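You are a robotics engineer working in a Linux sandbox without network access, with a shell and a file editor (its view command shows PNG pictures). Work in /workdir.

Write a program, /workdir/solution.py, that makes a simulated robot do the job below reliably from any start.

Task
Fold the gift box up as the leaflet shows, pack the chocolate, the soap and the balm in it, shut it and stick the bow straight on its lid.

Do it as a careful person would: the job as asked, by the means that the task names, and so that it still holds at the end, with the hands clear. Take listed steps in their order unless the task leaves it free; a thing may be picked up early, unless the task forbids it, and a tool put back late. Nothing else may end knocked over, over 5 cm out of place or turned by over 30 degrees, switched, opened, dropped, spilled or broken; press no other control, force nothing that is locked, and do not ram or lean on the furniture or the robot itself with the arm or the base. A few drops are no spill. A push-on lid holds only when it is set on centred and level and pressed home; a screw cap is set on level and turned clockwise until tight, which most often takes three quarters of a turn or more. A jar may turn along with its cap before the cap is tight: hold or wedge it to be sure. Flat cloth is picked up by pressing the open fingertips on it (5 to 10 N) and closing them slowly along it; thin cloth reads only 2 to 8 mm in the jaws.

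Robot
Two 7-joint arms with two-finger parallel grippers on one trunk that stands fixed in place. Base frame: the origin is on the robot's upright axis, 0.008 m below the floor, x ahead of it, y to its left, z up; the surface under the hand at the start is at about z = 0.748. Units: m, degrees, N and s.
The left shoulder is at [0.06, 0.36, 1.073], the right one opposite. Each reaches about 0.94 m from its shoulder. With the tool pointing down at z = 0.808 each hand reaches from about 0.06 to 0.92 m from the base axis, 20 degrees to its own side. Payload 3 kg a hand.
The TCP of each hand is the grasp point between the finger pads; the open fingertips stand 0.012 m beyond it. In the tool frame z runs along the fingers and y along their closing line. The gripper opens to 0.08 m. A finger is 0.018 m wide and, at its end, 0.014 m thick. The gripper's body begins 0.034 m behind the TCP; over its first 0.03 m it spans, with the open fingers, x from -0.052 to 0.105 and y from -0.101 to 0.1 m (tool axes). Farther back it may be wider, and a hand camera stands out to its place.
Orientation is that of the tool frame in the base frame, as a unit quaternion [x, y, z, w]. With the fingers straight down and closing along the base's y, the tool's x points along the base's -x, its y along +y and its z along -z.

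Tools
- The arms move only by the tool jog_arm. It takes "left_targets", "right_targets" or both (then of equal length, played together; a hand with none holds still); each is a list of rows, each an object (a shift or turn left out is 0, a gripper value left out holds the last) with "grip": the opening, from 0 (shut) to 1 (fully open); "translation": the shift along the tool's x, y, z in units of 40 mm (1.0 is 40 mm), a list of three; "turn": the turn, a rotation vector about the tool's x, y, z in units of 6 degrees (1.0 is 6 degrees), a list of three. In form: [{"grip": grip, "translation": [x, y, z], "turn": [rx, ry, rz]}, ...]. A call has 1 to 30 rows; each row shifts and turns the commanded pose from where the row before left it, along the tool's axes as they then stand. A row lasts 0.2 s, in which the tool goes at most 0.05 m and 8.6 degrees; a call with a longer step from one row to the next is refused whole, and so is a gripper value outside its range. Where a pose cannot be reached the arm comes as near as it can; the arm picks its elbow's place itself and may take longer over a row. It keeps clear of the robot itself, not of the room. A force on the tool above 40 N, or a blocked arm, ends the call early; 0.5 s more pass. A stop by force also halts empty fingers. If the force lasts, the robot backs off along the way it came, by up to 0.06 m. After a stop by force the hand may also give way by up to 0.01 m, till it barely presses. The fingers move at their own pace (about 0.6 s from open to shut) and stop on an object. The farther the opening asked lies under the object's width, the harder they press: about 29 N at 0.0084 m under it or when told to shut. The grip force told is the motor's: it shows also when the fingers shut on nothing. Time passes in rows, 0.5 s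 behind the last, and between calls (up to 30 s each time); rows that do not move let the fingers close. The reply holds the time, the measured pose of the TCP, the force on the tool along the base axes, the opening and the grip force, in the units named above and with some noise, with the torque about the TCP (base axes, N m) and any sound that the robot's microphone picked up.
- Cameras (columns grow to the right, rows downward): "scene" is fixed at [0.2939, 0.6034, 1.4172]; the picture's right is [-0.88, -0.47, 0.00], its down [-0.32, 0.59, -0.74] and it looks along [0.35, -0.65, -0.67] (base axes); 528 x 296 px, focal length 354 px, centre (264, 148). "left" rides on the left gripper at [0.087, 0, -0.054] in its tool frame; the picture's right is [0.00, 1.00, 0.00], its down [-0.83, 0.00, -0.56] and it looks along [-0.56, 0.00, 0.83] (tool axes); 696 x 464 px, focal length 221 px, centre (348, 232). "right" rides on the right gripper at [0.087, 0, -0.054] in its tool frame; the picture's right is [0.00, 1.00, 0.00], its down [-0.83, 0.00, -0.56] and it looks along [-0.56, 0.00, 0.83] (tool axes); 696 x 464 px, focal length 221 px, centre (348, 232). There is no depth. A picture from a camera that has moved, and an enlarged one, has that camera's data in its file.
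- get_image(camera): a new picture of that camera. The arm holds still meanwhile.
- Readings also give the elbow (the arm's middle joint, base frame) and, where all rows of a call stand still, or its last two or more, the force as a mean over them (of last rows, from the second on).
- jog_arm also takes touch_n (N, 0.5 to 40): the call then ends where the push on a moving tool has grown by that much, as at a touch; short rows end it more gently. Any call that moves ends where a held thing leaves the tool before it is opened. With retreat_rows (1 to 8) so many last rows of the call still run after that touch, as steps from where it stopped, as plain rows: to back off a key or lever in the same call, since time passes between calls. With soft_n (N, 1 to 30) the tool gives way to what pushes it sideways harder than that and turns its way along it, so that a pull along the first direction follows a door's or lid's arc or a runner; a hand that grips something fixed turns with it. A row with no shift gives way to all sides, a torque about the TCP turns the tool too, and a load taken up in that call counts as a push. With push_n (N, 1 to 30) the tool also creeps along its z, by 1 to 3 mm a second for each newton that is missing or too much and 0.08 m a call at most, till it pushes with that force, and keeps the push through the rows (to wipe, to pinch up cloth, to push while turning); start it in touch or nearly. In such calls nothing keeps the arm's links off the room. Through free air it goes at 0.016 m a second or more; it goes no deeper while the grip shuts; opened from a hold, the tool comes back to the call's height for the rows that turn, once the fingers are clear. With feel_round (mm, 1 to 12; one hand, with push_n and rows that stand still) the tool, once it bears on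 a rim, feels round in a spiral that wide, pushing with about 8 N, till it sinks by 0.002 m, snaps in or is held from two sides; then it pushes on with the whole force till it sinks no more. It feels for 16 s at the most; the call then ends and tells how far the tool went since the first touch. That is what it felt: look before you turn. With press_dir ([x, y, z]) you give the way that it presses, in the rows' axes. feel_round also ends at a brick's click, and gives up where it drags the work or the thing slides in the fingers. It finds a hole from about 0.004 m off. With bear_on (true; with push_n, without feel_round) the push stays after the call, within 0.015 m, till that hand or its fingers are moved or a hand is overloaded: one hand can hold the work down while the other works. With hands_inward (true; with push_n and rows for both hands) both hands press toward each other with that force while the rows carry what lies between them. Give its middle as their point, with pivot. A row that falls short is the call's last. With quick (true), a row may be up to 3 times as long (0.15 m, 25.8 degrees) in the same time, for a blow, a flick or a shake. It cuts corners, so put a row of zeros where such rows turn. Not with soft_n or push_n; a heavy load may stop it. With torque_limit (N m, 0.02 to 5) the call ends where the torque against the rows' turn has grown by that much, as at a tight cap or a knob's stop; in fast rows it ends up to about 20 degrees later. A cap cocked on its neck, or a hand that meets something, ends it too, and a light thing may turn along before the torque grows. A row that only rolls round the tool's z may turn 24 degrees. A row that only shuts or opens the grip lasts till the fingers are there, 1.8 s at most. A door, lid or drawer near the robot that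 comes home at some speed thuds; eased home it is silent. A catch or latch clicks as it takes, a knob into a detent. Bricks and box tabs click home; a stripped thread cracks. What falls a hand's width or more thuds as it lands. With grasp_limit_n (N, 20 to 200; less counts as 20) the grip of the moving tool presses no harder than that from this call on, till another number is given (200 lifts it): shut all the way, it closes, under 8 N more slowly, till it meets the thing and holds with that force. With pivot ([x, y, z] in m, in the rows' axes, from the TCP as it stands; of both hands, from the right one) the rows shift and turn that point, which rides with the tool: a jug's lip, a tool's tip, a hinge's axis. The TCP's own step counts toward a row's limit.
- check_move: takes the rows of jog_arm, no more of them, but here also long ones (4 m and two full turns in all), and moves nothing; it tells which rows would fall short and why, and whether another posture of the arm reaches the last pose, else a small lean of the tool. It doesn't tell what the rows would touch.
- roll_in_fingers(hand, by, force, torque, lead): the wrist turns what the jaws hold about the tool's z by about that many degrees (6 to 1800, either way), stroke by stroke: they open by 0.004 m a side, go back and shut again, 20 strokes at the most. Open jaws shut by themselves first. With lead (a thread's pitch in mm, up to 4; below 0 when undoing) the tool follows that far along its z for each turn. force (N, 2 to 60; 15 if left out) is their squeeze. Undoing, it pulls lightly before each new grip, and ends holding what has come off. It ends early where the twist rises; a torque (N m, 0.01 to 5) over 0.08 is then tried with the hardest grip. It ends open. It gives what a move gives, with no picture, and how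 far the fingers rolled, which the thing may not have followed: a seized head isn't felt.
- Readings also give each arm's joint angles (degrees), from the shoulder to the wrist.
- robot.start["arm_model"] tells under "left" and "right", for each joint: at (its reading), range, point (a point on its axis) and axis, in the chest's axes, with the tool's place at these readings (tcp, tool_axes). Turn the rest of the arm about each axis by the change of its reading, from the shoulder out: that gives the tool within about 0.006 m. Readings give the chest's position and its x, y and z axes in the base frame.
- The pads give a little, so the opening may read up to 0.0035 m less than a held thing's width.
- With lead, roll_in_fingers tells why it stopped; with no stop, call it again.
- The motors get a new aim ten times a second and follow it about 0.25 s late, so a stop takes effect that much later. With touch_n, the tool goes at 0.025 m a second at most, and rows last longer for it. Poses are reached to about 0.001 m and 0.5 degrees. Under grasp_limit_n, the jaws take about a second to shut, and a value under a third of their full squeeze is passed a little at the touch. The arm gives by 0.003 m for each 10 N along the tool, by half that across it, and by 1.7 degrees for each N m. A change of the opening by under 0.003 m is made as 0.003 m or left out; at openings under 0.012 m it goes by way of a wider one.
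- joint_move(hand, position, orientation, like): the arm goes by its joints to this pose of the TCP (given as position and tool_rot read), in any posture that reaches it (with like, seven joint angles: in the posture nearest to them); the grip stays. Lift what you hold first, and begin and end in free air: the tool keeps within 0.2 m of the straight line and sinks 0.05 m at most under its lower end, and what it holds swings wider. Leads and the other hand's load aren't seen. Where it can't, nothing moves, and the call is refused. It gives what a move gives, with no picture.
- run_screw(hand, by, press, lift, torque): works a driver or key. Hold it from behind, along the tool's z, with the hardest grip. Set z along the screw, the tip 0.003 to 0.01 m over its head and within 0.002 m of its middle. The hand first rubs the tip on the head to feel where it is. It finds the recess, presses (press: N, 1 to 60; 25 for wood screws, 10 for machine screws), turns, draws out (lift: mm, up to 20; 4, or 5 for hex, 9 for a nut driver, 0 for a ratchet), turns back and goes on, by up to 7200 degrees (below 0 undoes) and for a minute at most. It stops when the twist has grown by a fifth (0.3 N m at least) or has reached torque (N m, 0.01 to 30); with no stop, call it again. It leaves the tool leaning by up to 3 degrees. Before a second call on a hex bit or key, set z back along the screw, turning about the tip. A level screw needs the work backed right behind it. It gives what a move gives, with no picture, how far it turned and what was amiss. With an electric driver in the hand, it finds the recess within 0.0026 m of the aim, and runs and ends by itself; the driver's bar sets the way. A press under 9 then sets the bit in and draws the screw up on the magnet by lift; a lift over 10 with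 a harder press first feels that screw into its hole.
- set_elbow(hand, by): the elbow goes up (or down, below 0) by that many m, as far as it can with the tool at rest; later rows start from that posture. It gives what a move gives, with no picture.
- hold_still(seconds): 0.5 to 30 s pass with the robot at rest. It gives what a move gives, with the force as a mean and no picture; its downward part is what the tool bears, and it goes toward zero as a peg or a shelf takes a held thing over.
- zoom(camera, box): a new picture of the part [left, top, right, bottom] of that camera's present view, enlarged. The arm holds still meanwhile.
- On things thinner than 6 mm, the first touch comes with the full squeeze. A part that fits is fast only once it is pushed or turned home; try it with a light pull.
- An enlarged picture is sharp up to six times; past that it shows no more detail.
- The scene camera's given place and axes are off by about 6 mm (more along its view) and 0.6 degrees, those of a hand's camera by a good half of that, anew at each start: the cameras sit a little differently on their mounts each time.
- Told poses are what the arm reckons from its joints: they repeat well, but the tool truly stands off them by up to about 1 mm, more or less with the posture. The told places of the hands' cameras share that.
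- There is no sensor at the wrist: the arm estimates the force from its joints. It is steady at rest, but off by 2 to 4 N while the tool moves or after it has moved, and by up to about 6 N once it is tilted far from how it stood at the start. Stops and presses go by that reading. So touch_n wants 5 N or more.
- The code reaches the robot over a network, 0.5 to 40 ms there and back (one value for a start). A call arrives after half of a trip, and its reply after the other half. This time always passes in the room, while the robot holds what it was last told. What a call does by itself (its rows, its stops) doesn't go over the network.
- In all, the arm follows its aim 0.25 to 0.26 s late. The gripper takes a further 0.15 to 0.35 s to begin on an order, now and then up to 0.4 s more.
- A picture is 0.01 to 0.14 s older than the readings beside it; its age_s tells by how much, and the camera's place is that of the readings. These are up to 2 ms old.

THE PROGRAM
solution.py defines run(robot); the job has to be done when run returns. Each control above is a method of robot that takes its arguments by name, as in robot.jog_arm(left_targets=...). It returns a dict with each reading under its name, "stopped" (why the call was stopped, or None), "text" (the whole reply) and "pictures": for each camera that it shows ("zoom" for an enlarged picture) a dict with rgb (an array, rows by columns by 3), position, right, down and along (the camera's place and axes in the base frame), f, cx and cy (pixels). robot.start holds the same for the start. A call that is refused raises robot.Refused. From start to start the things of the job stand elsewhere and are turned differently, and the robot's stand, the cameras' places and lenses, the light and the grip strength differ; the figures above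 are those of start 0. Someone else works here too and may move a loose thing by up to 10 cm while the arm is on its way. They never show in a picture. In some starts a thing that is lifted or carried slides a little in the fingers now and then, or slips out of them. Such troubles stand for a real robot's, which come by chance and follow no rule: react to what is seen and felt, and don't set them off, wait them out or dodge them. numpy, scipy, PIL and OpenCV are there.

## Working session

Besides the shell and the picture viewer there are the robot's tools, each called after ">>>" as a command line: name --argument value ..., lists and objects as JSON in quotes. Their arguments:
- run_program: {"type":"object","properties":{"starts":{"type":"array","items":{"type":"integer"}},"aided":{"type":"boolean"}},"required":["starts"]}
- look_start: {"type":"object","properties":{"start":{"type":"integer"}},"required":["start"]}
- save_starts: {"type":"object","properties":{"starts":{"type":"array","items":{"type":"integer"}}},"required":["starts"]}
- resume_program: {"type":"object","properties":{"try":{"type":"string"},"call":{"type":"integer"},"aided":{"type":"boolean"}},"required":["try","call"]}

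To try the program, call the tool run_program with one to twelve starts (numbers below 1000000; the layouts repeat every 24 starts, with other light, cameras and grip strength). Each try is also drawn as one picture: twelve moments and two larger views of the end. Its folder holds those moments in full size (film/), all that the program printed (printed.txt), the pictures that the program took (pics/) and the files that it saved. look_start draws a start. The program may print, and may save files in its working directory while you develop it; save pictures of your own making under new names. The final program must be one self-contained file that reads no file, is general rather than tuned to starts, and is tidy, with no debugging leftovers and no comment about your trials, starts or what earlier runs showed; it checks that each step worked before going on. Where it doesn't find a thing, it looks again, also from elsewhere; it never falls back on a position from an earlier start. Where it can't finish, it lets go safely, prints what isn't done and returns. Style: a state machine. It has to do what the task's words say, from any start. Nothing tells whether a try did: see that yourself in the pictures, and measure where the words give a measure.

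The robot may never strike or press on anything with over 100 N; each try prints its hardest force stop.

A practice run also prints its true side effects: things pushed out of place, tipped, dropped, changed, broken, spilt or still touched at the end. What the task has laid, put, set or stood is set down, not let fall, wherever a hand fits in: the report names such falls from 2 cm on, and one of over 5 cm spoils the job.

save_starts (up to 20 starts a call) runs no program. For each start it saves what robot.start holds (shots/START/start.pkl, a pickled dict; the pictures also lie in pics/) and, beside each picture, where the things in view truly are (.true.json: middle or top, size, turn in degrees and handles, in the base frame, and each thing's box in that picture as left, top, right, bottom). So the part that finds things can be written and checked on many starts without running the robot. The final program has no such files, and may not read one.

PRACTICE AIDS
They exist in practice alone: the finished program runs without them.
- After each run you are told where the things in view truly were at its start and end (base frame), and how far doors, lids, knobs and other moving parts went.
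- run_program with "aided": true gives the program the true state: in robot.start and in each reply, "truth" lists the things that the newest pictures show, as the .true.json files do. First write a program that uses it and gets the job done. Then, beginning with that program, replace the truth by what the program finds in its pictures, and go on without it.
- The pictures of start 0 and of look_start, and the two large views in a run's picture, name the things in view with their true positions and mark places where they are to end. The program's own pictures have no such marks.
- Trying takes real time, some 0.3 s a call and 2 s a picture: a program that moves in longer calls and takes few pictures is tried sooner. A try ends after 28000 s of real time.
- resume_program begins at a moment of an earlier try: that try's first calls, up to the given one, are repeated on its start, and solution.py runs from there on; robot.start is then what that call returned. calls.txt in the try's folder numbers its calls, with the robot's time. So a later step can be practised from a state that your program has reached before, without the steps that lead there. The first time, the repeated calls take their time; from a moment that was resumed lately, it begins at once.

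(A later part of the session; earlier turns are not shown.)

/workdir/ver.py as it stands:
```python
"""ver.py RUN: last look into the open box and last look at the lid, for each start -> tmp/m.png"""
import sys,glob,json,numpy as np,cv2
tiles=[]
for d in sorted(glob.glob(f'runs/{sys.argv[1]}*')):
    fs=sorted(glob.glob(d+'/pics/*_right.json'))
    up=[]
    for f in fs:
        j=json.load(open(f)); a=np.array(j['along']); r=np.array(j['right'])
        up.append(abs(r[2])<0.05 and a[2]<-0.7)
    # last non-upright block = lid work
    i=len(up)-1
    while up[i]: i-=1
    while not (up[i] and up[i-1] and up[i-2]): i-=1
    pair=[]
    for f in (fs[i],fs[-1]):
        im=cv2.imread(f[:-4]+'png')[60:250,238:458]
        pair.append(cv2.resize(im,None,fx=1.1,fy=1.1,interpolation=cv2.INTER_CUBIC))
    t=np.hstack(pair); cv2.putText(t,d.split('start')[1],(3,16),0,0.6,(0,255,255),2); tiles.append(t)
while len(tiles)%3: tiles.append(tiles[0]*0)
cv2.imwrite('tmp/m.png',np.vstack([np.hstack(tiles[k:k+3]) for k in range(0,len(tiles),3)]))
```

>>> run_program --starts '[124,125,126,127,128,129,130,131,132,133,2735,1064]'

```text
start 124: the program ran to its end; ended at 569 s after 336 calls; force stops 0; side effects: none; picture: runs/083_start124/film.png
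truly, at the start (base frame, m): gift box middle [0.582, 0.233, 0.745], turned -92.0 degrees; chocolate middle [0.572, -0.167, 0.76], turned -105.0 degrees; gift box inside top [0.586, 0.233, 0.746], turned -92.0 degrees; soap middle [0.579, -0.08, 0.761], turned -105.0 degrees; balm middle [0.671, -0.104, 0.761], turned -105.0 degrees; bow middle [0.725, -0.194, 0.764], turned -105.0 degrees; gift board middle [0.651, -0.143, 0.748], turned -105.0 degrees; gift box front wall middle [0.497, 0.237, 0.745], turned to 0.0 degrees (shut 90.0, open 0.0); gift box left front ear middle [0.502, 0.345, 0.745], turned to -0.0 degrees (shut 90.0, open 0.0); gift box left outer wall middle [0.587, 0.349, 0.745], turned to -0.0 degrees (shut 90.0, open 0.0); gift box left wall top middle [0.588, 0.381, 0.745], turned to 0.0 degrees (shut 90.0, open 0.0); gift box left inner wall middle [0.589, 0.413, 0.745], turned to 0.0 degrees (shut 90.0, open 0.0); gift box left back ear middle [0.671, 0.338, 0.745], turned to 0.0 degrees (shut 90.0, open 0.0); gift box back wall middle [0.668, 0.23, 0.745], turned to -0.0 degrees (shut 90.0, open 0.0); gift box right front ear middle [0.494, 0.128, 0.745], turned to -0.0 degrees (shut 90.0, open 0.0); gift box right outer wall middle [0.578, 0.117, 0.745], turned to -0.0 degrees (shut 90.0, open 0.0)
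truly, at the end (base frame, m): bow middle [0.56, 0.134, 0.816], turned -88.0 degrees; gift board middle [0.651, -0.143, 0.748], turned -105.0 degrees; gift box left wall top middle [0.555, 0.238, 0.805], turned to 92.1 degrees (shut 90.0, open 0.0); gift box right wall top middle [0.563, 0.071, 0.805], turned to 90.5 degrees (shut 90.0, open 0.0); gift box left outer wall middle [0.555, 0.241, 0.776], turned to 89.6 degrees (shut 90.0, open 0.0); gift box left lid wing middle [0.555, 0.233, 0.781], turned to 88.1 degrees (shut 90.0, open 0.0); gift box left inner wall middle [0.555, 0.236, 0.776], turned to 88.1 degrees (shut 90.0, open 0.0); gift box right outer wall middle [0.563, 0.069, 0.776], turned to 89.6 degrees (shut 90.0, open 0.0); gift box right lid wing middle [0.562, 0.077, 0.781], turned to 88.4 degrees (shut 90.0, open 0.0); gift box right inner wall middle [0.562, 0.074, 0.776], turned to 89.4 degrees (shut 90.0, open 0.0); gift box lid middle [0.559, 0.155, 0.803], turned to 91.5 degrees (shut 90.0, open 0.0); gift box front wall middle [0.502, 0.152, 0.775], turned to 89.4 degrees (shut 90.0, open 0.0); gift box tuck flap middle [0.505, 0.152, 0.774], turned to 88.0 degrees (shut 90.0, open 0.0)
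truly, parts that move: gift box front wall turns from 90 (shut) to 0 (open) degrees: 0 at the start, -4 to 90.6 on the way, 89.4 at the end; gift box left front ear turns from 90 (shut) to 0 (open) degrees: -0 at the start, -0 to 137.5 on the way, 89.5 at the end; gift box left outer wall turns from 90 (shut) to 0 (open) degrees: -0 at the start, -1.4 to 90.4 on the way, 89.6 at the end; gift box left wall top turns from 90 (shut) to 0 (open) degrees: 0 at the start, 0 to 103.5 on the way, 92.1 at the end; gift box left inner wall turns from 90 (shut) to 0 (open) degrees: 0 at the start, 0 to 106.7 on the way, 88.1 at the end; gift box left back ear turns from 90 (shut) to 0 (open) degrees: 0 at the start, -1.1 to 148.9 on the way, 89.5 at the end; gift box back wall turns from 90 (shut) to 0 (open) degrees: -0 at the start, -0.7 to 141.9 on the way, 90.7 at the end; gift box right front ear turns from 90 (shut) to 0 (open) degrees: -0 at the start, -0 to 137.9 on the way, 89.5 at the end
pick_gift: the balm is not in the hand

start 125: the program ran to its end; ended at 547 s after 324 calls; force stops 0; side effects: none; picture: runs/083_start125/film.png
truly, at the start (base frame, m): gift box middle [0.632, 0.195, 0.733], turned -72.0 degrees; chocolate middle [0.581, -0.19, 0.748], turned -80.0 degrees; gift box inside top [0.636, 0.196, 0.734], turned -72.0 degrees; soap middle [0.551, -0.108, 0.749], turned -80.0 degrees; balm middle [0.645, -0.092, 0.749], turned -80.0 degrees; bow middle [0.731, -0.152, 0.752], turned -80.0 degrees; gift board middle [0.642, -0.136, 0.736], turned -80.0 degrees; gift box left front ear middle [0.518, 0.271, 0.733], turned to -0.0 degrees (shut 90.0, open 0.0); gift box right front ear middle [0.585, 0.066, 0.733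], turned to -0.0 degrees (shut 90.0, open 0.0); gift box left outer wall middle [0.596, 0.305, 0.733], turned to -0.0 degrees (shut 90.0, open 0.0); gift box left wall top middle [0.586, 0.336, 0.733], turned to 0.0 degrees (shut 90.0, open 0.0); gift box front wall middle [0.551, 0.168, 0.733], turned to 0.0 degrees (shut 90.0, open 0.0); gift box left inner wall middle [0.576, 0.366, 0.733], turned to 0.0 degrees (shut 90.0, open 0.0); gift box right inner wall middle [0.688, 0.024, 0.733], turned to 0.0 degrees (shut 90.0, open 0.0); gift box right wall top middle [0.678, 0.054, 0.733], turned to 0.0 degrees (shut 90.0, open 0.0); gift box left back ear middle [0.679, 0.324, 0.733], turned to 0.0 degrees (shut 90.0, open 0.0)
truly, at the end (base frame, m): bow middle [0.569, 0.101, 0.804], turned -85.0 degrees; gift board middle [0.642, -0.136, 0.736], turned -81.0 degrees; gift box left wall top middle [0.557, 0.204, 0.793], turned to 90.3 degrees (shut 90.0, open 0.0); gift box right wall top middle [0.575, 0.038, 0.793], turned to 90.4 degrees (shut 90.0, open 0.0); gift box left outer wall middle [0.557, 0.207, 0.763], turned to 89.6 degrees (shut 90.0, open 0.0); gift box right outer wall middle [0.575, 0.035, 0.763], turned to 89.6 degrees (shut 90.0, open 0.0); gift box left lid wing middle [0.558, 0.199, 0.769], turned to 88.1 degrees (shut 90.0, open 0.0); gift box right lid wing middle [0.574, 0.043, 0.769], turned to 88.5 degrees (shut 90.0, open 0.0); gift box left inner wall middle [0.558, 0.202, 0.764], turned to 89.8 degrees (shut 90.0, open 0.0); gift box right inner wall middle [0.575, 0.04, 0.764], turned to 89.4 degrees (shut 90.0, open 0.0); gift box lid middle [0.567, 0.121, 0.791], turned to 91.5 degrees (shut 90.0, open 0.0); gift box front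 wall middle [0.51, 0.115, 0.763], turned to 89.4 degrees (shut 90.0, open 0.0); gift box tuck flap middle [0.512, 0.115, 0.762], turned to 88.0 degrees (shut 90.0, open 0.0)
truly, parts that move: gift box left front ear turns from 90 (shut) to 0 (open) degrees: -0 at the start, -0 to 137.8 on the way, 89.5 at the end; gift box right front ear turns from 90 (shut) to 0 (open) degrees: -0 at the start, -0 to 138.1 on the way, 89.5 at the end; gift box left outer wall turns from 90 (shut) to 0 (open) degrees: -0 at the start, -1.6 to 90.4 on the way, 89.6 at the end; gift box left wall top turns from 90 (shut) to 0 (open) degrees: 0 at the start, 0 to 103 on the way, 90.3 at the end; gift box front wall turns from 90 (shut) to 0 (open) degrees: 0 at the start, -4.3 to 90.2 on the way, 89.4 at the end; gift box left inner wall turns from 90 (shut) to 0 (open) degrees: 0 at the start, 0 to 106.5 on the way, 89.8 at the end; gift box right inner wall turns from 90 (shut) to 0 (open) degrees: 0 at the start, 0 to 107.7 on the way, 89.4 at the end; gift box right wall top turns from 90 (shut) to 0 (open) degrees: 0 at the start, -0.1 to 102.2 on the way, 90.4 at the end
pick_gift: the chocolate is not in the hand

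start 126: the program ran to its end; ended at 526 s after 301 calls; force stops 1, the hardest at 40 N; side effects: none; picture: runs/083_start126/film.png
truly, at the start (base frame, m): gift box middle [0.598, 0.089, 0.739], turned -93.0 degrees; chocolate middle [0.616, -0.305, 0.754], turned -97.0 degrees; gift box inside top [0.602, 0.088, 0.74], turned -93.0 degrees; soap middle [0.611, -0.218, 0.755], turned -97.0 degrees; balm middle [0.705, -0.229, 0.754], turned -97.0 degrees; bow middle [0.772, -0.31, 0.757], turned -97.0 degrees; gift box left outer wall middle [0.603, 0.204, 0.739], turned to -0.0 degrees (shut 90.0, open 0.0); gift box left wall top middle [0.604, 0.237, 0.739], turned to 0.0 degrees (shut 90.0, open 0.0); gift box left front ear middle [0.518, 0.2, 0.739], turned to -0.0 degrees (shut 90.0, open 0.0); gift box left inner wall middle [0.606, 0.269, 0.739], turned to 0.0 degrees (shut 90.0, open 0.0); gift box left back ear middle [0.687, 0.193, 0.739], turned to 0.0 degrees (shut 90.0, open 0.0); gift box front wall middle [0.512, 0.092, 0.739], turned to 0.0 degrees (shut 90.0, open 0.0); gift box back wall middle [0.684, 0.085, 0.739], turned to -0.0 degrees (shut 90.0, open 0.0); gift box left lid wing middle [0.774, 0.181, 0.739], turned to 0.0 degrees (shut 90.0, open 0.0); gift box lid middle [0.768, 0.081, 0.739], turned to -0.0 degrees (shut 90.0, open 0.0); gift box right outer wall middle [0.593, -0.027, 0.739], turned to -0.0 degrees (shut 90.0, open 0.0)
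truly, at the end (base frame, m): bow middle [0.564, 0.012, 0.809], turned -87.0 degrees; gift box left wall top middle [0.557, 0.116, 0.799], turned to 89.9 degrees (shut 90.0, open 0.0); gift board middle [0.691, -0.271, 0.742], turned -97.0 degrees; gift box right wall top middle [0.569, -0.051, 0.799], turned to 89.1 degrees (shut 90.0, open 0.0); gift box left outer wall middle [0.556, 0.118, 0.769], turned to 89.6 degrees (shut 90.0, open 0.0); gift box right outer wall middle [0.569, -0.054, 0.769], turned to 89.6 degrees (shut 90.0, open 0.0); gift box left lid wing middle [0.557, 0.11, 0.774], turned to 88.1 degrees (shut 90.0, open 0.0); gift box left inner wall middle [0.557, 0.113, 0.769], turned to 90.3 degrees (shut 90.0, open 0.0); gift box right lid wing middle [0.568, -0.046, 0.774], turned to 88.9 degrees (shut 90.0, open 0.0); gift box right inner wall middle [0.569, -0.049, 0.769], turned to 90.3 degrees (shut 90.0, open 0.0); gift box lid middle [0.563, 0.032, 0.797], turned to 91.5 degrees (shut 90.0, open 0.0); gift box front wall middle [0.506, 0.028, 0.768], turned to 89.4 degrees (shut 90.0, open 0.0); gift box tuck flap middle [0.509, 0.028, 0.768], turned to 88.0 degrees (shut 90.0, open 0.0); gift box back wall middle [0.618, 0.036, 0.769], turned to 90.7 degrees (shut 90.0, open 0.0)
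truly, parts that move: gift box left outer wall turns from 90 (shut) to 0 (open) degrees: -0 at the start, -1.2 to 90.4 on the way, 89.6 at the end; gift box left wall top turns from 90 (shut) to 0 (open) degrees: 0 at the start, 0 to 103.4 on the way, 89.9 at the end; gift box left front ear turns from 90 (shut) to 0 (open) degrees: -0 at the start, -0 to 137.5 on the way, 89.5 at the end; gift box left inner wall turns from 90 (shut) to 0 (open) degrees: 0 at the start, 0 to 104 on the way, 90.3 at the end; gift box left back ear turns from 90 (shut) to 0 (open) degrees: 0 at the start, -1.2 to 148.9 on the way, 89.5 at the end; gift box front wall turns from 90 (shut) to 0 (open) degrees: 0 at the start, -4.3 to 90.1 on the way, 89.4 at the end; gift box back wall turns from 90 (shut) to 0 (open) degrees: -0 at the start, -0.8 to 140.4 on the way, 90.7 at the end; gift box left lid wing turns from 90 (shut) to 0 (open) degrees: 0 at the start, 0 to 107.9 on the way, 88.1 at the end

start 127: the program ran to its end; ended at 554 s after 308 calls; force stops 1, the hardest at 40 N; side effects: none; picture: runs/083_start127/film.png
truly, at the start (base frame, m): gift box middle [0.611, 0.29, 0.744], turned -119.0 degrees; chocolate middle [0.579, -0.146, 0.759], turned -94.0 degrees; gift box inside top [0.615, 0.288, 0.745], turned -119.0 degrees; soap middle [0.57, -0.059, 0.76], turned -94.0 degrees; balm middle [0.665, -0.065, 0.76], turned -94.0 degrees; bow middle [0.735, -0.143, 0.763], turned -94.0 degrees; gift board middle [0.652, -0.107, 0.747], turned -94.0 degrees; gift box front wall middle [0.537, 0.332, 0.744], turned to 0.0 degrees (shut 90.0, open 0.0); gift box left front ear middle [0.591, 0.425, 0.744], turned to -0.0 degrees (shut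 90.0, open 0.0); gift box left outer wall middle [0.668, 0.391, 0.744], turned to -0.0 degrees (shut 90.0, open 0.0); gift box left wall top middle [0.684, 0.419, 0.744], turned to 0.0 degrees (shut 90.0, open 0.0); gift box back wall middle [0.686, 0.247, 0.744], turned to -0.0 degrees (shut 90.0, open 0.0); gift box left back ear middle [0.738, 0.342, 0.744], turned to 0.0 degrees (shut 90.0, open 0.0); gift box left inner wall middle [0.7, 0.447, 0.744], turned to 0.0 degrees (shut 90.0, open 0.0); gift box right front ear middle [0.485, 0.237, 0.744], turned to -0.0 degrees (shut 90.0, open 0.0); gift box right outer wall middle [0.554, 0.189, 0.744], turned to -0.0 degrees (shut 90.0, open 0.0)
truly, at the end (base frame, m): bow middle [0.566, 0.116, 0.815], turned -80.0 degrees; gift board middle [0.652, -0.109, 0.747], turned -94.0 degrees; gift box left wall top middle [0.546, 0.22, 0.805], turned to 89.8 degrees (shut 90.0, open 0.0); gift box right wall top middle [0.576, 0.055, 0.805], turned to 88.8 degrees (shut 90.0, open 0.0); gift box left outer wall middle [0.546, 0.222, 0.775], turned to 89.6 degrees (shut 90.0, open 0.0); gift box left lid wing middle [0.547, 0.215, 0.78], turned to 88.1 degrees (shut 90.0, open 0.0); gift box right outer wall middle [0.576, 0.053, 0.775], turned to 89.6 degrees (shut 90.0, open 0.0); gift box left inner wall middle [0.547, 0.218, 0.775], turned to 90.4 degrees (shut 90.0, open 0.0); gift box right lid wing middle [0.575, 0.061, 0.78], turned to 88.4 degrees (shut 90.0, open 0.0); gift box right inner wall middle [0.575, 0.058, 0.775], turned to 91.1 degrees (shut 90.0, open 0.0); gift box lid middle [0.561, 0.138, 0.802], turned to 91.5 degrees (shut 90.0, open 0.0); gift box front wall middle [0.506, 0.128, 0.774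], turned to 89.4 degrees (shut 90.0, open 0.0); gift box tuck flap middle [0.508, 0.128, 0.773], turned to 88.0 degrees (shut 90.0, open 0.0); gift box back wall middle [0.616, 0.148, 0.775], turned to 90.7 degrees (shut 90.0, open 0.0)
truly, parts that move: gift box front wall turns from 90 (shut) to 0 (open) degrees: 0 at the start, -4.2 to 90.3 on the way, 89.4 at the end; gift box left front ear turns from 90 (shut) to 0 (open) degrees: -0 at the start, -0 to 137.8 on the way, 89.5 at the end; gift box left outer wall turns from 90 (shut) to 0 (open) degrees: -0 at the start, -1.7 to 90.4 on the way, 89.6 at the end; gift box left wall top turns from 90 (shut) to 0 (open) degrees: 0 at the start, 0 to 103.3 on the way, 89.8 at the end; gift box back wall turns from 90 (shut) to 0 (open) degrees: -0 at the start, -0.7 to 142.2 on the way, 90.7 at the end; gift box left back ear turns from 90 (shut) to 0 (open) degrees: 0 at the start, -1.1 to 149.1 on the way, 89.5 at the end; gift box left inner wall turns from 90 (shut) to 0 (open) degrees: 0 at the start, 0 to 103.3 on the way, 90.4 at the end; gift box right front ear turns from 90 (shut) to 0 (open) degrees: -0 at the start, -0 to 136.7 on the way, 89.5 at the end

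start 128: the program ran to its end; ended at 517 s after 300 calls; force stops 0; side effects: none; picture: runs/083_start128/film.png
truly, at the start (base frame, m): gift box middle [0.588, 0.176, 0.742], turned -76.0 degrees; chocolate middle [0.544, -0.227, 0.757], turned -113.0 degrees; gift box inside top [0.592, 0.177, 0.743], turned -76.0 degrees; soap middle [0.564, -0.142, 0.758], turned -113.0 degrees; balm middle [0.652, -0.179, 0.758], turned -113.0 degrees; bow middle [0.692, -0.276, 0.761], turned -113.0 degrees; gift box front wall middle [0.505, 0.155, 0.742], turned to 0.0 degrees (shut 90.0, open 0.0); gift box left front ear middle [0.48, 0.261, 0.742], turned to -0.0 degrees (shut 90.0, open 0.0); gift box right front ear middle [0.532, 0.051, 0.742], turned to -0.0 degrees (shut 90.0, open 0.0); gift box left outer wall middle [0.56, 0.289, 0.742], turned to -0.0 degrees (shut 90.0, open 0.0); gift box right outer wall middle [0.616, 0.063, 0.742], turned to -0.0 degrees (shut 90.0, open 0.0); gift box left wall top middle [0.553, 0.32, 0.742], turned to 0.0 degrees (shut 90.0, open 0.0); gift box back wall middle [0.672, 0.196, 0.742], turned to -0.0 degrees (shut 90.0, open 0.0); gift box right wall top middle [0.623, 0.032, 0.742], turned to 0.0 degrees (shut 90.0, open 0.0); gift box left inner wall middle [0.545, 0.351, 0.742], turned to 0.0 degrees (shut 90.0, open 0.0); gift box left back ear middle [0.644, 0.301, 0.742], turned to 0.0 degrees (shut 90.0, open 0.0)
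truly, at the end (base frame, m): bow middle [0.559, 0.067, 0.812], turned -87.0 degrees; gift board middle [0.625, -0.215, 0.745], turned -113.0 degrees; gift box left wall top middle [0.555, 0.172, 0.802], turned to 90.7 degrees (shut 90.0, open 0.0); gift box right wall top middle [0.561, 0.004, 0.802], turned to 89.5 degrees (shut 90.0, open 0.0); gift box left outer wall middle [0.555, 0.174, 0.772], turned to 89.6 degrees (shut 90.0, open 0.0); gift box left lid wing middle [0.555, 0.166, 0.778], turned to 88.1 degrees (shut 90.0, open 0.0); gift box left inner wall middle [0.555, 0.169, 0.773], turned to 89.4 degrees (shut 90.0, open 0.0); gift box right outer wall middle [0.561, 0.002, 0.772], turned to 89.6 degrees (shut 90.0, open 0.0); gift box right lid wing middle [0.56, 0.01, 0.778], turned to 88.5 degrees (shut 90.0, open 0.0); gift box right inner wall middle [0.561, 0.007, 0.773], turned to 90.3 degrees (shut 90.0, open 0.0); gift box lid middle [0.558, 0.088, 0.8], turned to 91.5 degrees (shut 90.0, open 0.0); gift box front wall middle [0.502, 0.086, 0.772], turned to 89.3 degrees (shut 90.0, open 0.0); gift box tuck flap middle [0.504, 0.086, 0.771], turned to 88.0 degrees (shut 90.0, open 0.0); gift box back wall middle [0.614, 0.09, 0.772], turned to 90.7 degrees (shut 90.0, open 0.0)
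truly, parts that move: gift box front wall turns from 90 (shut) to 0 (open) degrees: 0 at the start, -4.2 to 90.4 on the way, 89.3 at the end; gift box left front ear turns from 90 (shut) to 0 (open) degrees: -0 at the start, -0 to 137.9 on the way, 89.5 at the end; gift box right front ear turns from 90 (shut) to 0 (open) degrees: -0 at the start, -0 to 137.4 on the way, 89.5 at the end; gift box left outer wall turns from 90 (shut) to 0 (open) degrees: -0 at the start, -0.8 to 90.4 on the way, 89.6 at the end; gift box right outer wall turns from 90 (shut) to 0 (open) degrees: -0 at the start, -1 to 90.4 on the way, 89.6 at the end; gift box left wall top turns from 90 (shut) to 0 (open) degrees: 0 at the start, 0 to 103.2 on the way, 90.7 at the end; gift box back wall turns from 90 (shut) to 0 (open) degrees: -0 at the start, -0.7 to 140 on the way, 90.7 at the end; gift box right wall top turns from 90 (shut) to 0 (open) degrees: 0 at the start, -0.1 to 94.9 on the way, 89.5 at the end

start 129: the program ran to its end; ended at 539 s after 307 calls; force stops 0; side effects: none; picture: runs/083_start129/film.png
truly, at the start (base frame, m): gift box middle [0.591, 0.204, 0.738], turned -109.0 degrees; chocolate middle [0.548, -0.192, 0.753], turned -92.0 degrees; gift box inside top [0.594, 0.203, 0.739], turned -109.0 degrees; soap middle [0.536, -0.105, 0.754], turned -92.0 degrees; balm middle [0.631, -0.109, 0.753], turned -92.0 degrees; bow middle [0.703, -0.185, 0.756], turned -92.0 degrees; gift box left outer wall middle [0.628, 0.314, 0.738], turned to -0.0 degrees (shut 90.0, open 0.0); gift box left wall top middle [0.638, 0.345, 0.738], turned to 0.0 degrees (shut 90.0, open 0.0); gift box left inner wall middle [0.648, 0.375, 0.738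], turned to 0.0 degrees (shut 90.0, open 0.0); gift box left front ear middle [0.545, 0.334, 0.738], turned to -0.0 degrees (shut 90.0, open 0.0); gift box left back ear middle [0.705, 0.28, 0.738], turned to 0.0 degrees (shut 90.0, open 0.0); gift box front wall middle [0.51, 0.232, 0.738], turned to 0.0 degrees (shut 90.0, open 0.0); gift box back wall middle [0.672, 0.177, 0.738], turned to -0.0 degrees (shut 90.0, open 0.0); gift box left lid wing middle [0.786, 0.244, 0.738], turned to 0.0 degrees (shut 90.0, open 0.0); gift box lid middle [0.753, 0.15, 0.738], turned to -0.0 degrees (shut 90.0, open 0.0); gift box right outer wall middle [0.554, 0.094, 0.738], turned to -0.0 degrees (shut 90.0, open 0.0)
truly, at the end (base frame, m): bow middle [0.565, 0.077, 0.808], turned -87.0 degrees; gift board middle [0.619, -0.151, 0.741], turned -92.0 degrees; gift box left wall top middle [0.557, 0.181, 0.798], turned to 90.4 degrees (shut 90.0, open 0.0); gift box right wall top middle [0.568, 0.014, 0.798], turned to 91.6 degrees (shut 90.0, open 0.0); gift box left outer wall middle [0.557, 0.183, 0.768], turned to 89.6 degrees (shut 90.0, open 0.0); gift box right outer wall middle [0.569, 0.011, 0.768], turned to 89.6 degrees (shut 90.0, open 0.0); gift box left lid wing middle [0.557, 0.175, 0.773], turned to 88.1 degrees (shut 90.0, open 0.0); gift box right lid wing middle [0.568, 0.019, 0.773], turned to 88.4 degrees (shut 90.0, open 0.0); gift box left inner wall middle [0.557, 0.178, 0.768], turned to 89.8 degrees (shut 90.0, open 0.0); gift box right inner wall middle [0.568, 0.016, 0.768], turned to 88.3 degrees (shut 90.0, open 0.0); gift box lid middle [0.563, 0.097, 0.796], turned to 91.5 degrees (shut 90.0, open 0.0); gift box front wall middle [0.506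, 0.093, 0.768], turned to 89.3 degrees (shut 90.0, open 0.0); gift box tuck flap middle [0.509, 0.093, 0.767], turned to 88.1 degrees (shut 90.0, open 0.0); gift box back wall middle [0.618, 0.101, 0.768], turned to 90.7 degrees (shut 90.0, open 0.0)
truly, parts that move: gift box left outer wall turns from 90 (shut) to 0 (open) degrees: -0 at the start, -1.6 to 90.4 on the way, 89.6 at the end; gift box left wall top turns from 90 (shut) to 0 (open) degrees: 0 at the start, 0 to 103.5 on the way, 90.4 at the end; gift box left inner wall turns from 90 (shut) to 0 (open) degrees: 0 at the start, 0 to 105.8 on the way, 89.8 at the end; gift box left front ear turns from 90 (shut) to 0 (open) degrees: -0 at the start, -0 to 137.3 on the way, 89.5 at the end; gift box left back ear turns from 90 (shut) to 0 (open) degrees: 0 at the start, -1.1 to 149 on the way, 89.5 at the end; gift box front wall turns from 90 (shut) to 0 (open) degrees: 0 at the start, -4.2 to 90.1 on the way, 89.3 at the end; gift box back wall turns from 90 (shut) to 0 (open) degrees: -0 at the start, -1.1 to 142.3 on the way, 90.7 at the end; gift box left lid wing turns from 90 (shut) to 0 (open) degrees: 0 at the start, 0 to 113.6 on the way, 88.1 at the end

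start 130: the program ran to its end; ended at 522 s after 301 calls; force stops 1, the hardest at 40 N; side effects: none; picture: runs/083_start130/film.png
truly, at the start (base frame, m): gift box middle [0.603, 0.24, 0.747], turned -92.0 degrees; chocolate middle [0.561, -0.175, 0.762], turned -83.0 degrees; gift box inside top [0.607, 0.24, 0.748], turned -92.0 degrees; soap middle [0.536, -0.091, 0.763], turned -83.0 degrees; balm middle [0.63, -0.079, 0.763], turned -83.0 degrees; bow middle [0.714, -0.142, 0.766], turned -83.0 degrees; gift board middle [0.626, -0.123, 0.75], turned -83.0 degrees; gift box left outer wall middle [0.607, 0.356, 0.747], turned to -0.0 degrees (shut 90.0, open 0.0); gift box back wall middle [0.689, 0.237, 0.747], turned to -0.0 degrees (shut 90.0, open 0.0); gift box left back ear middle [0.691, 0.345, 0.747], turned to 0.0 degrees (shut 90.0, open 0.0); gift box left wall top middle [0.608, 0.389, 0.747], turned to 0.0 degrees (shut 90.0, open 0.0); gift box front wall middle [0.517, 0.243, 0.747], turned to 0.0 degrees (shut 90.0, open 0.0); gift box left front ear middle [0.522, 0.351, 0.747], turned to -0.0 degrees (shut 90.0, open 0.0); gift box left inner wall middle [0.609, 0.42, 0.747], turned to 0.0 degrees (shut 90.0, open 0.0); gift box right outer wall middle [0.598, 0.124, 0.747], turned to -0.0 degrees (shut 90.0, open 0.0); gift box lid middle [0.773, 0.234, 0.747], turned to 0.0 degrees (shut 90.0, open 0.0)
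truly, at the end (base frame, m): bow middle [0.566, 0.117, 0.818], turned -84.0 degrees; gift board middle [0.626, -0.123, 0.75], turned -83.0 degrees; gift box left wall top middle [0.554, 0.22, 0.808], turned to 89.1 degrees (shut 90.0, open 0.0); gift box right wall top middle [0.574, 0.053, 0.808], turned to 89.7 degrees (shut 90.0, open 0.0); gift box left outer wall middle [0.554, 0.222, 0.778], turned to 89.6 degrees (shut 90.0, open 0.0); gift box left lid wing middle [0.554, 0.214, 0.783], turned to 88.1 degrees (shut 90.0, open 0.0); gift box right outer wall middle [0.574, 0.051, 0.778], turned to 89.6 degrees (shut 90.0, open 0.0); gift box left inner wall middle [0.554, 0.217, 0.778], turned to 91.1 degrees (shut 90.0, open 0.0); gift box right lid wing middle [0.573, 0.059, 0.783], turned to 88.4 degrees (shut 90.0, open 0.0); gift box right inner wall middle [0.574, 0.056, 0.778], turned to 90.2 degrees (shut 90.0, open 0.0); gift box lid middle [0.564, 0.137, 0.805], turned to 91.4 degrees (shut 90.0, open 0.0); gift box front wall middle [0.508, 0.13, 0.777], turned to 89.4 degrees (shut 90.0, open 0.0); gift box tuck flap middle [0.51, 0.13, 0.776], turned to 88.1 degrees (shut 90.0, open 0.0); gift box back wall middle [0.619, 0.143, 0.778], turned to 90.7 degrees (shut 90.0, open 0.0)
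truly, parts that move: gift box left outer wall turns from 90 (shut) to 0 (open) degrees: -0 at the start, -0 to 90.4 on the way, 89.6 at the end; gift box back wall turns from 90 (shut) to 0 (open) degrees: -0 at the start, -0.8 to 142.3 on the way, 90.7 at the end; gift box left back ear turns from 90 (shut) to 0 (open) degrees: 0 at the start, -1.1 to 147.6 on the way, 89.5 at the end; gift box left wall top turns from 90 (shut) to 0 (open) degrees: 0 at the start, 0 to 103.8 on the way, 89.1 at the end; gift box front wall turns from 90 (shut) to 0 (open) degrees: 0 at the start, -4.9 to 89.9 on the way, 89.4 at the end; gift box left front ear turns from 90 (shut) to 0 (open) degrees: -0 at the start, -0 to 137.4 on the way, 89.5 at the end; gift box left inner wall turns from 90 (shut) to 0 (open) degrees: 0 at the start, 0 to 106.4 on the way, 91.1 at the end; gift box right outer wall turns from 90 (shut) to 0 (open) degrees: -0 at the start, -1.7 to 90.4 on the way, 89.6 at the end

start 131: the program ran to its end; ended at 529 s after 307 calls; force stops 1, the hardest at 40 N; side effects: none; picture: runs/083_start131/film.png
truly, at the start (base frame, m): gift box middle [0.606, 0.251, 0.738], turned -84.0 degrees; chocolate middle [0.599, -0.227, 0.753], turned -81.0 degrees; gift box inside top [0.61, 0.251, 0.739], turned -84.0 degrees; soap middle [0.57, -0.144, 0.754], turned -81.0 degrees; balm middle [0.664, -0.129, 0.754], turned -81.0 degrees; bow middle [0.75, -0.189, 0.756], turned -81.0 degrees; gift board middle [0.661, -0.173, 0.741], turned -81.0 degrees; gift box left outer wall middle [0.594, 0.366, 0.738], turned to -0.0 degrees (shut 90.0, open 0.0); gift box front wall middle [0.521, 0.242, 0.738], turned to 0.0 degrees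 (shut 90.0, open 0.0); gift box left front ear middle [0.511, 0.35, 0.738], turned to -0.0 degrees (shut 90.0, open 0.0); gift box left wall top middle [0.591, 0.399, 0.738], turned to 0.0 degrees (shut 90.0, open 0.0); gift box back wall middle [0.692, 0.26, 0.738], turned to -0.0 degrees (shut 90.0, open 0.0); gift box left back ear middle [0.679, 0.367, 0.738], turned to 0.0 degrees (shut 90.0, open 0.0); gift box left inner wall middle [0.587, 0.43, 0.738], turned to 0.0 degrees (shut 90.0, open 0.0); gift box right outer wall middle [0.618, 0.136, 0.738], turned to -0.0 degrees (shut 90.0, open 0.0); gift box right front ear middle [0.533, 0.135, 0.738], turned to -0.0 degrees (shut 90.0, open 0.0)
truly, at the end (base frame, m): bow middle [0.563, 0.073, 0.808], turned -84.0 degrees; gift board middle [0.661, -0.172, 0.741], turned -80.0 degrees; gift box left wall top middle [0.551, 0.177, 0.798], turned to 90.6 degrees (shut 90.0, open 0.0); gift box right wall top middle [0.569, 0.01, 0.798], turned to 90.5 degrees (shut 90.0, open 0.0); gift box left outer wall middle [0.551, 0.179, 0.768], turned to 89.6 degrees (shut 90.0, open 0.0); gift box right outer wall middle [0.57, 0.008, 0.768], turned to 89.6 degrees (shut 90.0, open 0.0); gift box left lid wing middle [0.552, 0.171, 0.774], turned to 88.1 degrees (shut 90.0, open 0.0); gift box left inner wall middle [0.552, 0.174, 0.769], turned to 89.6 degrees (shut 90.0, open 0.0); gift box right lid wing middle [0.569, 0.016, 0.774], turned to 88.4 degrees (shut 90.0, open 0.0); gift box right inner wall middle [0.569, 0.013, 0.769], turned to 89.4 degrees (shut 90.0, open 0.0); gift box lid middle [0.561, 0.094, 0.796], turned to 91.5 degrees (shut 90.0, open 0.0); gift box front wall middle [0.504, 0.088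, 0.768], turned to 89.3 degrees (shut 90.0, open 0.0); gift box tuck flap middle [0.507, 0.088, 0.767], turned to 88.0 degrees (shut 90.0, open 0.0); gift box back wall middle [0.616, 0.1, 0.768], turned to 90.7 degrees (shut 90.0, open 0.0)
truly, parts that move: gift box left outer wall turns from 90 (shut) to 0 (open) degrees: -0 at the start, -1.4 to 90.4 on the way, 89.6 at the end; gift box front wall turns from 90 (shut) to 0 (open) degrees: 0 at the start, -4.1 to 90.1 on the way, 89.3 at the end; gift box left front ear turns from 90 (shut) to 0 (open) degrees: -0 at the start, -0 to 136.5 on the way, 89.5 at the end; gift box left wall top turns from 90 (shut) to 0 (open) degrees: 0 at the start, 0 to 102 on the way, 90.6 at the end; gift box back wall turns from 90 (shut) to 0 (open) degrees: -0 at the start, -0.7 to 141.5 on the way, 90.7 at the end; gift box left back ear turns from 90 (shut) to 0 (open) degrees: 0 at the start, -1.1 to 145.5 on the way, 89.5 at the end; gift box left inner wall turns from 90 (shut) to 0 (open) degrees: 0 at the start, 0 to 106.5 on the way, 89.6 at the end; gift box right outer wall turns from 90 (shut) to 0 (open) degrees: -0 at the start, -1.6 to 90.4 on the way, 89.6 at the end

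start 132: the program ran to its end; ended at 568 s after 332 calls; force stops 2, the hardest at 40 N; side effects: none; picture: runs/083_start132/film.png
truly, at the start (base frame, m): gift box middle [0.595, 0.128, 0.745], turned -102.0 degrees; chocolate middle [0.609, -0.24, 0.76], turned -87.0 degrees; gift box inside top [0.599, 0.127, 0.746], turned -102.0 degrees; soap middle [0.589, -0.155, 0.761], turned -87.0 degrees; balm middle [0.684, -0.15, 0.76], turned -87.0 degrees; bow middle [0.763, -0.218, 0.763], turned -87.0 degrees; gift box left back ear middle [0.7, 0.217, 0.745], turned to 0.0 degrees (shut 90.0, open 0.0); gift box left outer wall middle [0.619, 0.242, 0.745], turned to -0.0 degrees (shut 90.0, open 0.0); gift box back wall middle [0.679, 0.11, 0.745], turned to -0.0 degrees (shut 90.0, open 0.0); gift box left wall top middle [0.625, 0.273, 0.745], turned to 0.0 degrees (shut 90.0, open 0.0); gift box left lid wing middle [0.784, 0.19, 0.745], turned to 0.0 degrees (shut 90.0, open 0.0); gift box left inner wall middle [0.632, 0.304, 0.745], turned to 0.0 degrees (shut 90.0, open 0.0); gift box lid middle [0.762, 0.093, 0.745], turned to -0.0 degrees (shut 90.0, open 0.0); gift box left front ear middle [0.534, 0.251, 0.745], turned to -0.0 degrees (shut 90.0, open 0.0); gift box front wall middle [0.511, 0.146, 0.745], turned to 0.0 degrees (shut 90.0, open 0.0); gift box right back ear middle [0.655, 0.005, 0.745], turned to 0.0 degrees (shut 90.0, open 0.0)
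truly, at the end (base frame, m): bow middle [0.557, 0.056, 0.815], turned -90.0 degrees; gift box left wall top middle [0.557, 0.16, 0.805], turned to 91.6 degrees (shut 90.0, open 0.0); gift box right wall top middle [0.558, -0.007, 0.805], turned to 92.1 degrees (shut 90.0, open 0.0); gift board middle [0.676, -0.192, 0.748], turned -86.0 degrees; gift box left outer wall middle [0.556, 0.163, 0.775], turned to 89.6 degrees (shut 90.0, open 0.0); gift box right outer wall middle [0.558, -0.009, 0.775], turned to 89.6 degrees (shut 90.0, open 0.0); gift box left lid wing middle [0.556, 0.155, 0.78], turned to 88.2 degrees (shut 90.0, open 0.0); gift box left inner wall middle [0.557, 0.158, 0.775], turned to 88.5 degrees (shut 90.0, open 0.0); gift box right lid wing middle [0.558, -0.002, 0.78], turned to 88.0 degrees (shut 90.0, open 0.0); gift box right inner wall middle [0.558, -0.005, 0.775], turned to 88.2 degrees (shut 90.0, open 0.0); gift box lid middle [0.558, 0.077, 0.803], turned to 91.4 degrees (shut 90.0, open 0.0); gift box front wall middle [0.501, 0.076, 0.774], turned to 89.3 degrees (shut 90.0, open 0.0); gift box tuck flap middle [0.503, 0.076, 0.774], turned to 88.2 degrees (shut 90.0, open 0.0); gift box back wall middle [0.613, 0.077, 0.775], turned to 90.8 degrees (shut 90.0, open 0.0)
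truly, parts that move: gift box left back ear turns from 90 (shut) to 0 (open) degrees: 0 at the start, -1 to 149.7 on the way, 89.5 at the end; gift box left outer wall turns from 90 (shut) to 0 (open) degrees: -0 at the start, -1.4 to 90.4 on the way, 89.6 at the end; gift box back wall turns from 90 (shut) to 0 (open) degrees: -0 at the start, -0.7 to 142.1 on the way, 90.8 at the end; gift box left wall top turns from 90 (shut) to 0 (open) degrees: 0 at the start, 0 to 103 on the way, 91.6 at the end; gift box left lid wing turns from 90 (shut) to 0 (open) degrees: 0 at the start, 0 to 129.7 on the way, 88.2 at the end; gift box left inner wall turns from 90 (shut) to 0 (open) degrees: 0 at the start, 0 to 101.3 on the way, 88.5 at the end; gift box lid turns from 90 (shut) to 0 (open) degrees: -0 at the start, -52.8 to 91.5 on the way, 91.4 at the end; gift box left front ear turns from 90 (shut) to 0 (open) degrees: -0 at the start, -0 to 137.9 on the way, 89.5 at the end

start 133: the program ran to its end; ended at 550 s after 316 calls; force stops 3, the hardest at 49 N; side effects: none; picture: runs/083_start133/film.png
truly, at the start (base frame, m): gift box middle [0.629, 0.231, 0.744], turned -62.0 degrees; chocolate middle [0.596, -0.168, 0.759], turned -96.0 degrees; gift box inside top [0.633, 0.232, 0.745], turned -62.0 degrees; soap middle [0.591, -0.081, 0.76], turned -96.0 degrees; balm middle [0.685, -0.091, 0.76], turned -96.0 degrees; bow middle [0.752, -0.172, 0.762], turned -96.0 degrees; gift box left front ear middle [0.504, 0.286, 0.744], turned to 0.0 degrees (shut 90.0, open 0.0); gift box left outer wall middle [0.575, 0.333, 0.744], turned to 0.0 degrees (shut 90.0, open 0.0); gift box left wall top middle [0.559, 0.361, 0.744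], turned to -0.0 degrees (shut 90.0, open 0.0); gift box left inner wall middle [0.544, 0.389, 0.744], turned to 0.0 degrees (shut 90.0, open 0.0); gift box front wall middle [0.554, 0.19, 0.744], turned to 0.0 degrees (shut 90.0, open 0.0); gift box left back ear middle [0.653, 0.366, 0.744], turned to 0.0 degrees (shut 90.0, open 0.0); gift board middle [0.671, -0.133, 0.747], turned -96.0 degrees; gift box back wall middle [0.705, 0.271, 0.744], turned to -0.0 degrees (shut 90.0, open 0.0); gift box right front ear middle [0.606, 0.095, 0.744], turned to -0.0 degrees (shut 90.0, open 0.0); gift box right outer wall middle [0.684, 0.128, 0.744], turned to 0.0 degrees (shut 90.0, open 0.0)
truly, at the end (base frame, m): bow middle [0.563, 0.143, 0.814], turned -87.0 degrees; gift board middle [0.671, -0.133, 0.747], turned -96.0 degrees; gift box left wall top middle [0.558, 0.247, 0.804], turned to 89.4 degrees (shut 90.0, open 0.0); gift box right wall top middle [0.568, 0.079, 0.804], turned to 90.1 degrees (shut 90.0, open 0.0); gift box left outer wall middle [0.558, 0.249, 0.774], turned to 89.6 degrees (shut 90.0, open 0.0); gift box right outer wall middle [0.568, 0.077, 0.774], turned to 89.6 degrees (shut 90.0, open 0.0); gift box left lid wing middle [0.558, 0.241, 0.779], turned to 88.1 degrees (shut 90.0, open 0.0); gift box left inner wall middle [0.558, 0.244, 0.775], turned to 90.7 degrees (shut 90.0, open 0.0); gift box right lid wing middle [0.567, 0.085, 0.779], turned to 88.3 degrees (shut 90.0, open 0.0); gift box right inner wall middle [0.567, 0.082, 0.775], turned to 89.9 degrees (shut 90.0, open 0.0); gift box lid middle [0.563, 0.163, 0.802], turned to 91.5 degrees (shut 90.0, open 0.0); gift box front wall middle [0.507, 0.16, 0.774], turned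 to 89.4 degrees (shut 90.0, open 0.0); gift box tuck flap middle [0.509, 0.16, 0.773], turned to 88.1 degrees (shut 90.0, open 0.0); gift box back wall middle [0.618, 0.166, 0.774], turned to 90.7 degrees (shut 90.0, open 0.0)
truly, parts that move: gift box left front ear turns from 90 (shut) to 0 (open) degrees: 0 at the start, 0 to 137.3 on the way, 89.5 at the end; gift box left outer wall turns from 90 (shut) to 0 (open) degrees: 0 at the start, -1.7 to 90.4 on the way, 89.6 at the end; gift box left wall top turns from 90 (shut) to 0 (open) degrees: -0 at the start, -0 to 103.1 on the way, 89.4 at the end; gift box left inner wall turns from 90 (shut) to 0 (open) degrees: 0 at the start, 0 to 103.7 on the way, 90.7 at the end; gift box front wall turns from 90 (shut) to 0 (open) degrees: 0 at the start, -4.1 to 90.3 on the way, 89.4 at the end; gift box left back ear turns from 90 (shut) to 0 (open) degrees: 0 at the start, -1.1 to 148.5 on the way, 89.5 at the end; gift box back wall turns from 90 (shut) to 0 (open) degrees: -0 at the start, -0.6 to 142.2 on the way, 90.7 at the end; gift box right front ear turns from 90 (shut) to 0 (open) degrees: -0 at the start, -0 to 137.6 on the way, 89.5 at the end

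start 2735: the program ran to its end; ended at 578 s after 342 calls; force stops 0; side effects: none; picture: runs/083_start2735/film.png
truly, at the start (base frame, m): gift box middle [0.695, 0.167, 0.747], turned -89.0 degrees; chocolate middle [0.855, -0.097, 0.762], turned 95.0 degrees; gift box inside top [0.699, 0.167, 0.748], turned -89.0 degrees; soap middle [0.878, -0.181, 0.763], turned 95.0 degrees; balm middle [0.783, -0.19, 0.763], turned 95.0 degrees; bow middle [0.702, -0.124, 0.766], turned 95.0 degrees; gift box left front ear middle [0.609, 0.274, 0.747], turned to -0.0 degrees (shut 90.0, open 0.0); gift box front wall middle [0.609, 0.166, 0.747], turned to 0.0 degrees (shut 90.0, open 0.0); gift box left outer wall middle [0.693, 0.283, 0.747], turned to -0.0 degrees (shut 90.0, open 0.0); gift box left wall top middle [0.693, 0.315, 0.747], turned to 0.0 degrees (shut 90.0, open 0.0); gift box left inner wall middle [0.692, 0.347, 0.747], turned to 0.0 degrees (shut 90.0, open 0.0); gift box right inner wall middle [0.697, -0.013, 0.747], turned to 0.0 degrees (shut 90.0, open 0.0); gift board middle [0.789, -0.146, 0.75], turned 95.0 degrees; gift box right front ear middle [0.612, 0.058, 0.747], turned to -0.0 degrees (shut 90.0, open 0.0); gift box right wall top middle [0.697, 0.019, 0.747], turned to 0.0 degrees (shut 90.0, open 0.0); gift box left back ear middle [0.778, 0.276, 0.747], turned to 0.0 degrees (shut 90.0, open 0.0)
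truly, at the end (base frame, m): bow middle [0.611, 0.111, 0.817], turned -80.0 degrees; gift box right wall top middle [0.616, 0.048, 0.807], turned to 89.3 degrees (shut 90.0, open 0.0); gift box left wall top middle [0.605, 0.215, 0.807], turned to 89.4 degrees (shut 90.0, open 0.0); gift box right outer wall middle [0.617, 0.045, 0.777], turned to 89.6 degrees (shut 90.0, open 0.0); gift box left outer wall middle [0.605, 0.217, 0.777], turned to 89.6 degrees (shut 90.0, open 0.0); gift box right lid wing middle [0.616, 0.053, 0.783], turned to 88.4 degrees (shut 90.0, open 0.0); gift box left lid wing middle [0.605, 0.209, 0.783], turned to 88.1 degrees (shut 90.0, open 0.0); gift box right inner wall middle [0.616, 0.05, 0.778], turned to 90.6 degrees (shut 90.0, open 0.0); gift box left inner wall middle [0.605, 0.212, 0.778], turned to 90.8 degrees (shut 90.0, open 0.0); gift board middle [0.789, -0.146, 0.75], turned 95.0 degrees; gift box lid middle [0.611, 0.131, 0.805], turned to 91.5 degrees (shut 90.0, open 0.0); gift box front wall middle [0.554, 0.127, 0.777], turned to 89.4 degrees (shut 90.0, open 0.0); gift box back wall middle [0.666, 0.135, 0.777], turned to 90.7 degrees (shut 90.0, open 0.0)
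truly, parts that move: gift box left front ear turns from 90 (shut) to 0 (open) degrees: -0 at the start, -0 to 137.6 on the way, 89.5 at the end; gift box front wall turns from 90 (shut) to 0 (open) degrees: 0 at the start, -4.4 to 90.3 on the way, 89.4 at the end; gift box left outer wall turns from 90 (shut) to 0 (open) degrees: -0 at the start, -1.6 to 90.4 on the way, 89.6 at the end; gift box left wall top turns from 90 (shut) to 0 (open) degrees: 0 at the start, 0 to 103.7 on the way, 89.4 at the end; gift box left inner wall turns from 90 (shut) to 0 (open) degrees: 0 at the start, 0 to 105.3 on the way, 90.8 at the end; gift box right inner wall turns from 90 (shut) to 0 (open) degrees: 0 at the start, 0 to 104.7 on the way, 90.6 at the end; gift box right front ear turns from 90 (shut) to 0 (open) degrees: -0 at the start, -0 to 137 on the way, 89.5 at the end; gift box right wall top turns from 90 (shut) to 0 (open) degrees: 0 at the start, 0 to 102.2 on the way, 89.3 at the end
pick_gift: the fingers met something beside the soap

start 1064: the program ran to its end; ended at 550 s after 319 calls; force stops 0; side effects: none; picture: runs/083_start1064/film.png
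truly, at the start (base frame, m): gift box middle [0.688, 0.172, 0.75], turned -76.0 degrees; chocolate middle [0.644, -0.231, 0.765], turned -113.0 degrees; gift box inside top [0.692, 0.173, 0.751], turned -76.0 degrees; soap middle [0.664, -0.146, 0.766], turned -113.0 degrees; balm middle [0.751, -0.184, 0.766], turned -113.0 degrees; bow middle [0.792, -0.28, 0.768], turned -113.0 degrees; gift board middle [0.725, -0.219, 0.753], turned -113.0 degrees; gift box front wall middle [0.605, 0.151, 0.75], turned to 0.0 degrees (shut 90.0, open 0.0); gift box left front ear middle [0.58, 0.256, 0.75], turned to -0.0 degrees (shut 90.0, open 0.0); gift box left outer wall middle [0.66, 0.284, 0.75], turned to -0.0 degrees (shut 90.0, open 0.0); gift box right front ear middle [0.632, 0.046, 0.75], turned to -0.0 degrees (shut 90.0, open 0.0); gift box left wall top middle [0.653, 0.316, 0.75], turned to 0.0 degrees (shut 90.0, open 0.0); gift box right outer wall middle [0.716, 0.059, 0.75], turned to -0.0 degrees (shut 90.0, open 0.0); gift box back wall middle [0.772, 0.192, 0.75], turned to -0.0 degrees (shut 90.0, open 0.0); gift box right inner wall middle [0.731, -0.003, 0.75], turned to 0.0 degrees (shut 90.0, open 0.0); gift box left inner wall middle [0.645, 0.346, 0.75], turned to 0.0 degrees (shut 90.0, open 0.0)
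truly, at the end (base frame, m): bow middle [0.608, 0.069, 0.82], turned -84.0 degrees; gift board middle [0.725, -0.22, 0.753], turned -113.0 degrees; gift box left wall top middle [0.596, 0.173, 0.81], turned to 90.0 degrees (shut 90.0, open 0.0); gift box right wall top middle [0.618, 0.007, 0.81], turned to 90.1 degrees (shut 90.0, open 0.0); gift box left outer wall middle [0.595, 0.175, 0.78], turned to 89.6 degrees (shut 90.0, open 0.0); gift box left lid wing middle [0.596, 0.167, 0.786], turned to 88.1 degrees (shut 90.0, open 0.0); gift box right outer wall middle [0.618, 0.004, 0.78], turned to 89.6 degrees (shut 90.0, open 0.0); gift box left inner wall middle [0.596, 0.17, 0.781], turned to 90.2 degrees (shut 90.0, open 0.0); gift box right lid wing middle [0.617, 0.012, 0.786], turned to 88.1 degrees (shut 90.0, open 0.0); gift box right inner wall middle [0.617, 0.009, 0.781], turned to 90.1 degrees (shut 90.0, open 0.0); gift box lid middle [0.607, 0.09, 0.808], turned to 91.5 degrees (shut 90.0, open 0.0); gift box front wall middle [0.551, 0.082, 0.78], turned to 89.4 degrees (shut 90.0, open 0.0); gift box tuck flap middle [0.553, 0.083, 0.779], turned to 88.0 degrees (shut 90.0, open 0.0); gift box back wall middle [0.662, 0.097, 0.78], turned to 90.7 degrees (shut 90.0, open 0.0)
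truly, parts that move: gift box front wall turns from 90 (shut) to 0 (open) degrees: 0 at the start, -4.1 to 90.1 on the way, 89.4 at the end; gift box left front ear turns from 90 (shut) to 0 (open) degrees: -0 at the start, -0 to 137.6 on the way, 89.5 at the end; gift box left outer wall turns from 90 (shut) to 0 (open) degrees: -0 at the start, -1.4 to 90.4 on the way, 89.6 at the end; gift box right front ear turns from 90 (shut) to 0 (open) degrees: -0 at the start, -0 to 137.6 on the way, 89.5 at the end; gift box left wall top turns from 90 (shut) to 0 (open) degrees: 0 at the start, 0 to 103.4 on the way, 90 at the end; gift box right outer wall turns from 90 (shut) to 0 (open) degrees: -0 at the start, -1.7 to 90.4 on the way, 89.6 at the end; gift box back wall turns from 90 (shut) to 0 (open) degrees: -0 at the start, -1.1 to 141.7 on the way, 90.7 at the end; gift box right inner wall turns from 90 (shut) to 0 (open) degrees: 0 at the start, 0 to 103.6 on the way, 90.1 at the end
```

```bash
cd /workdir; python3 ver.py 083
```

```text
(no output)
```

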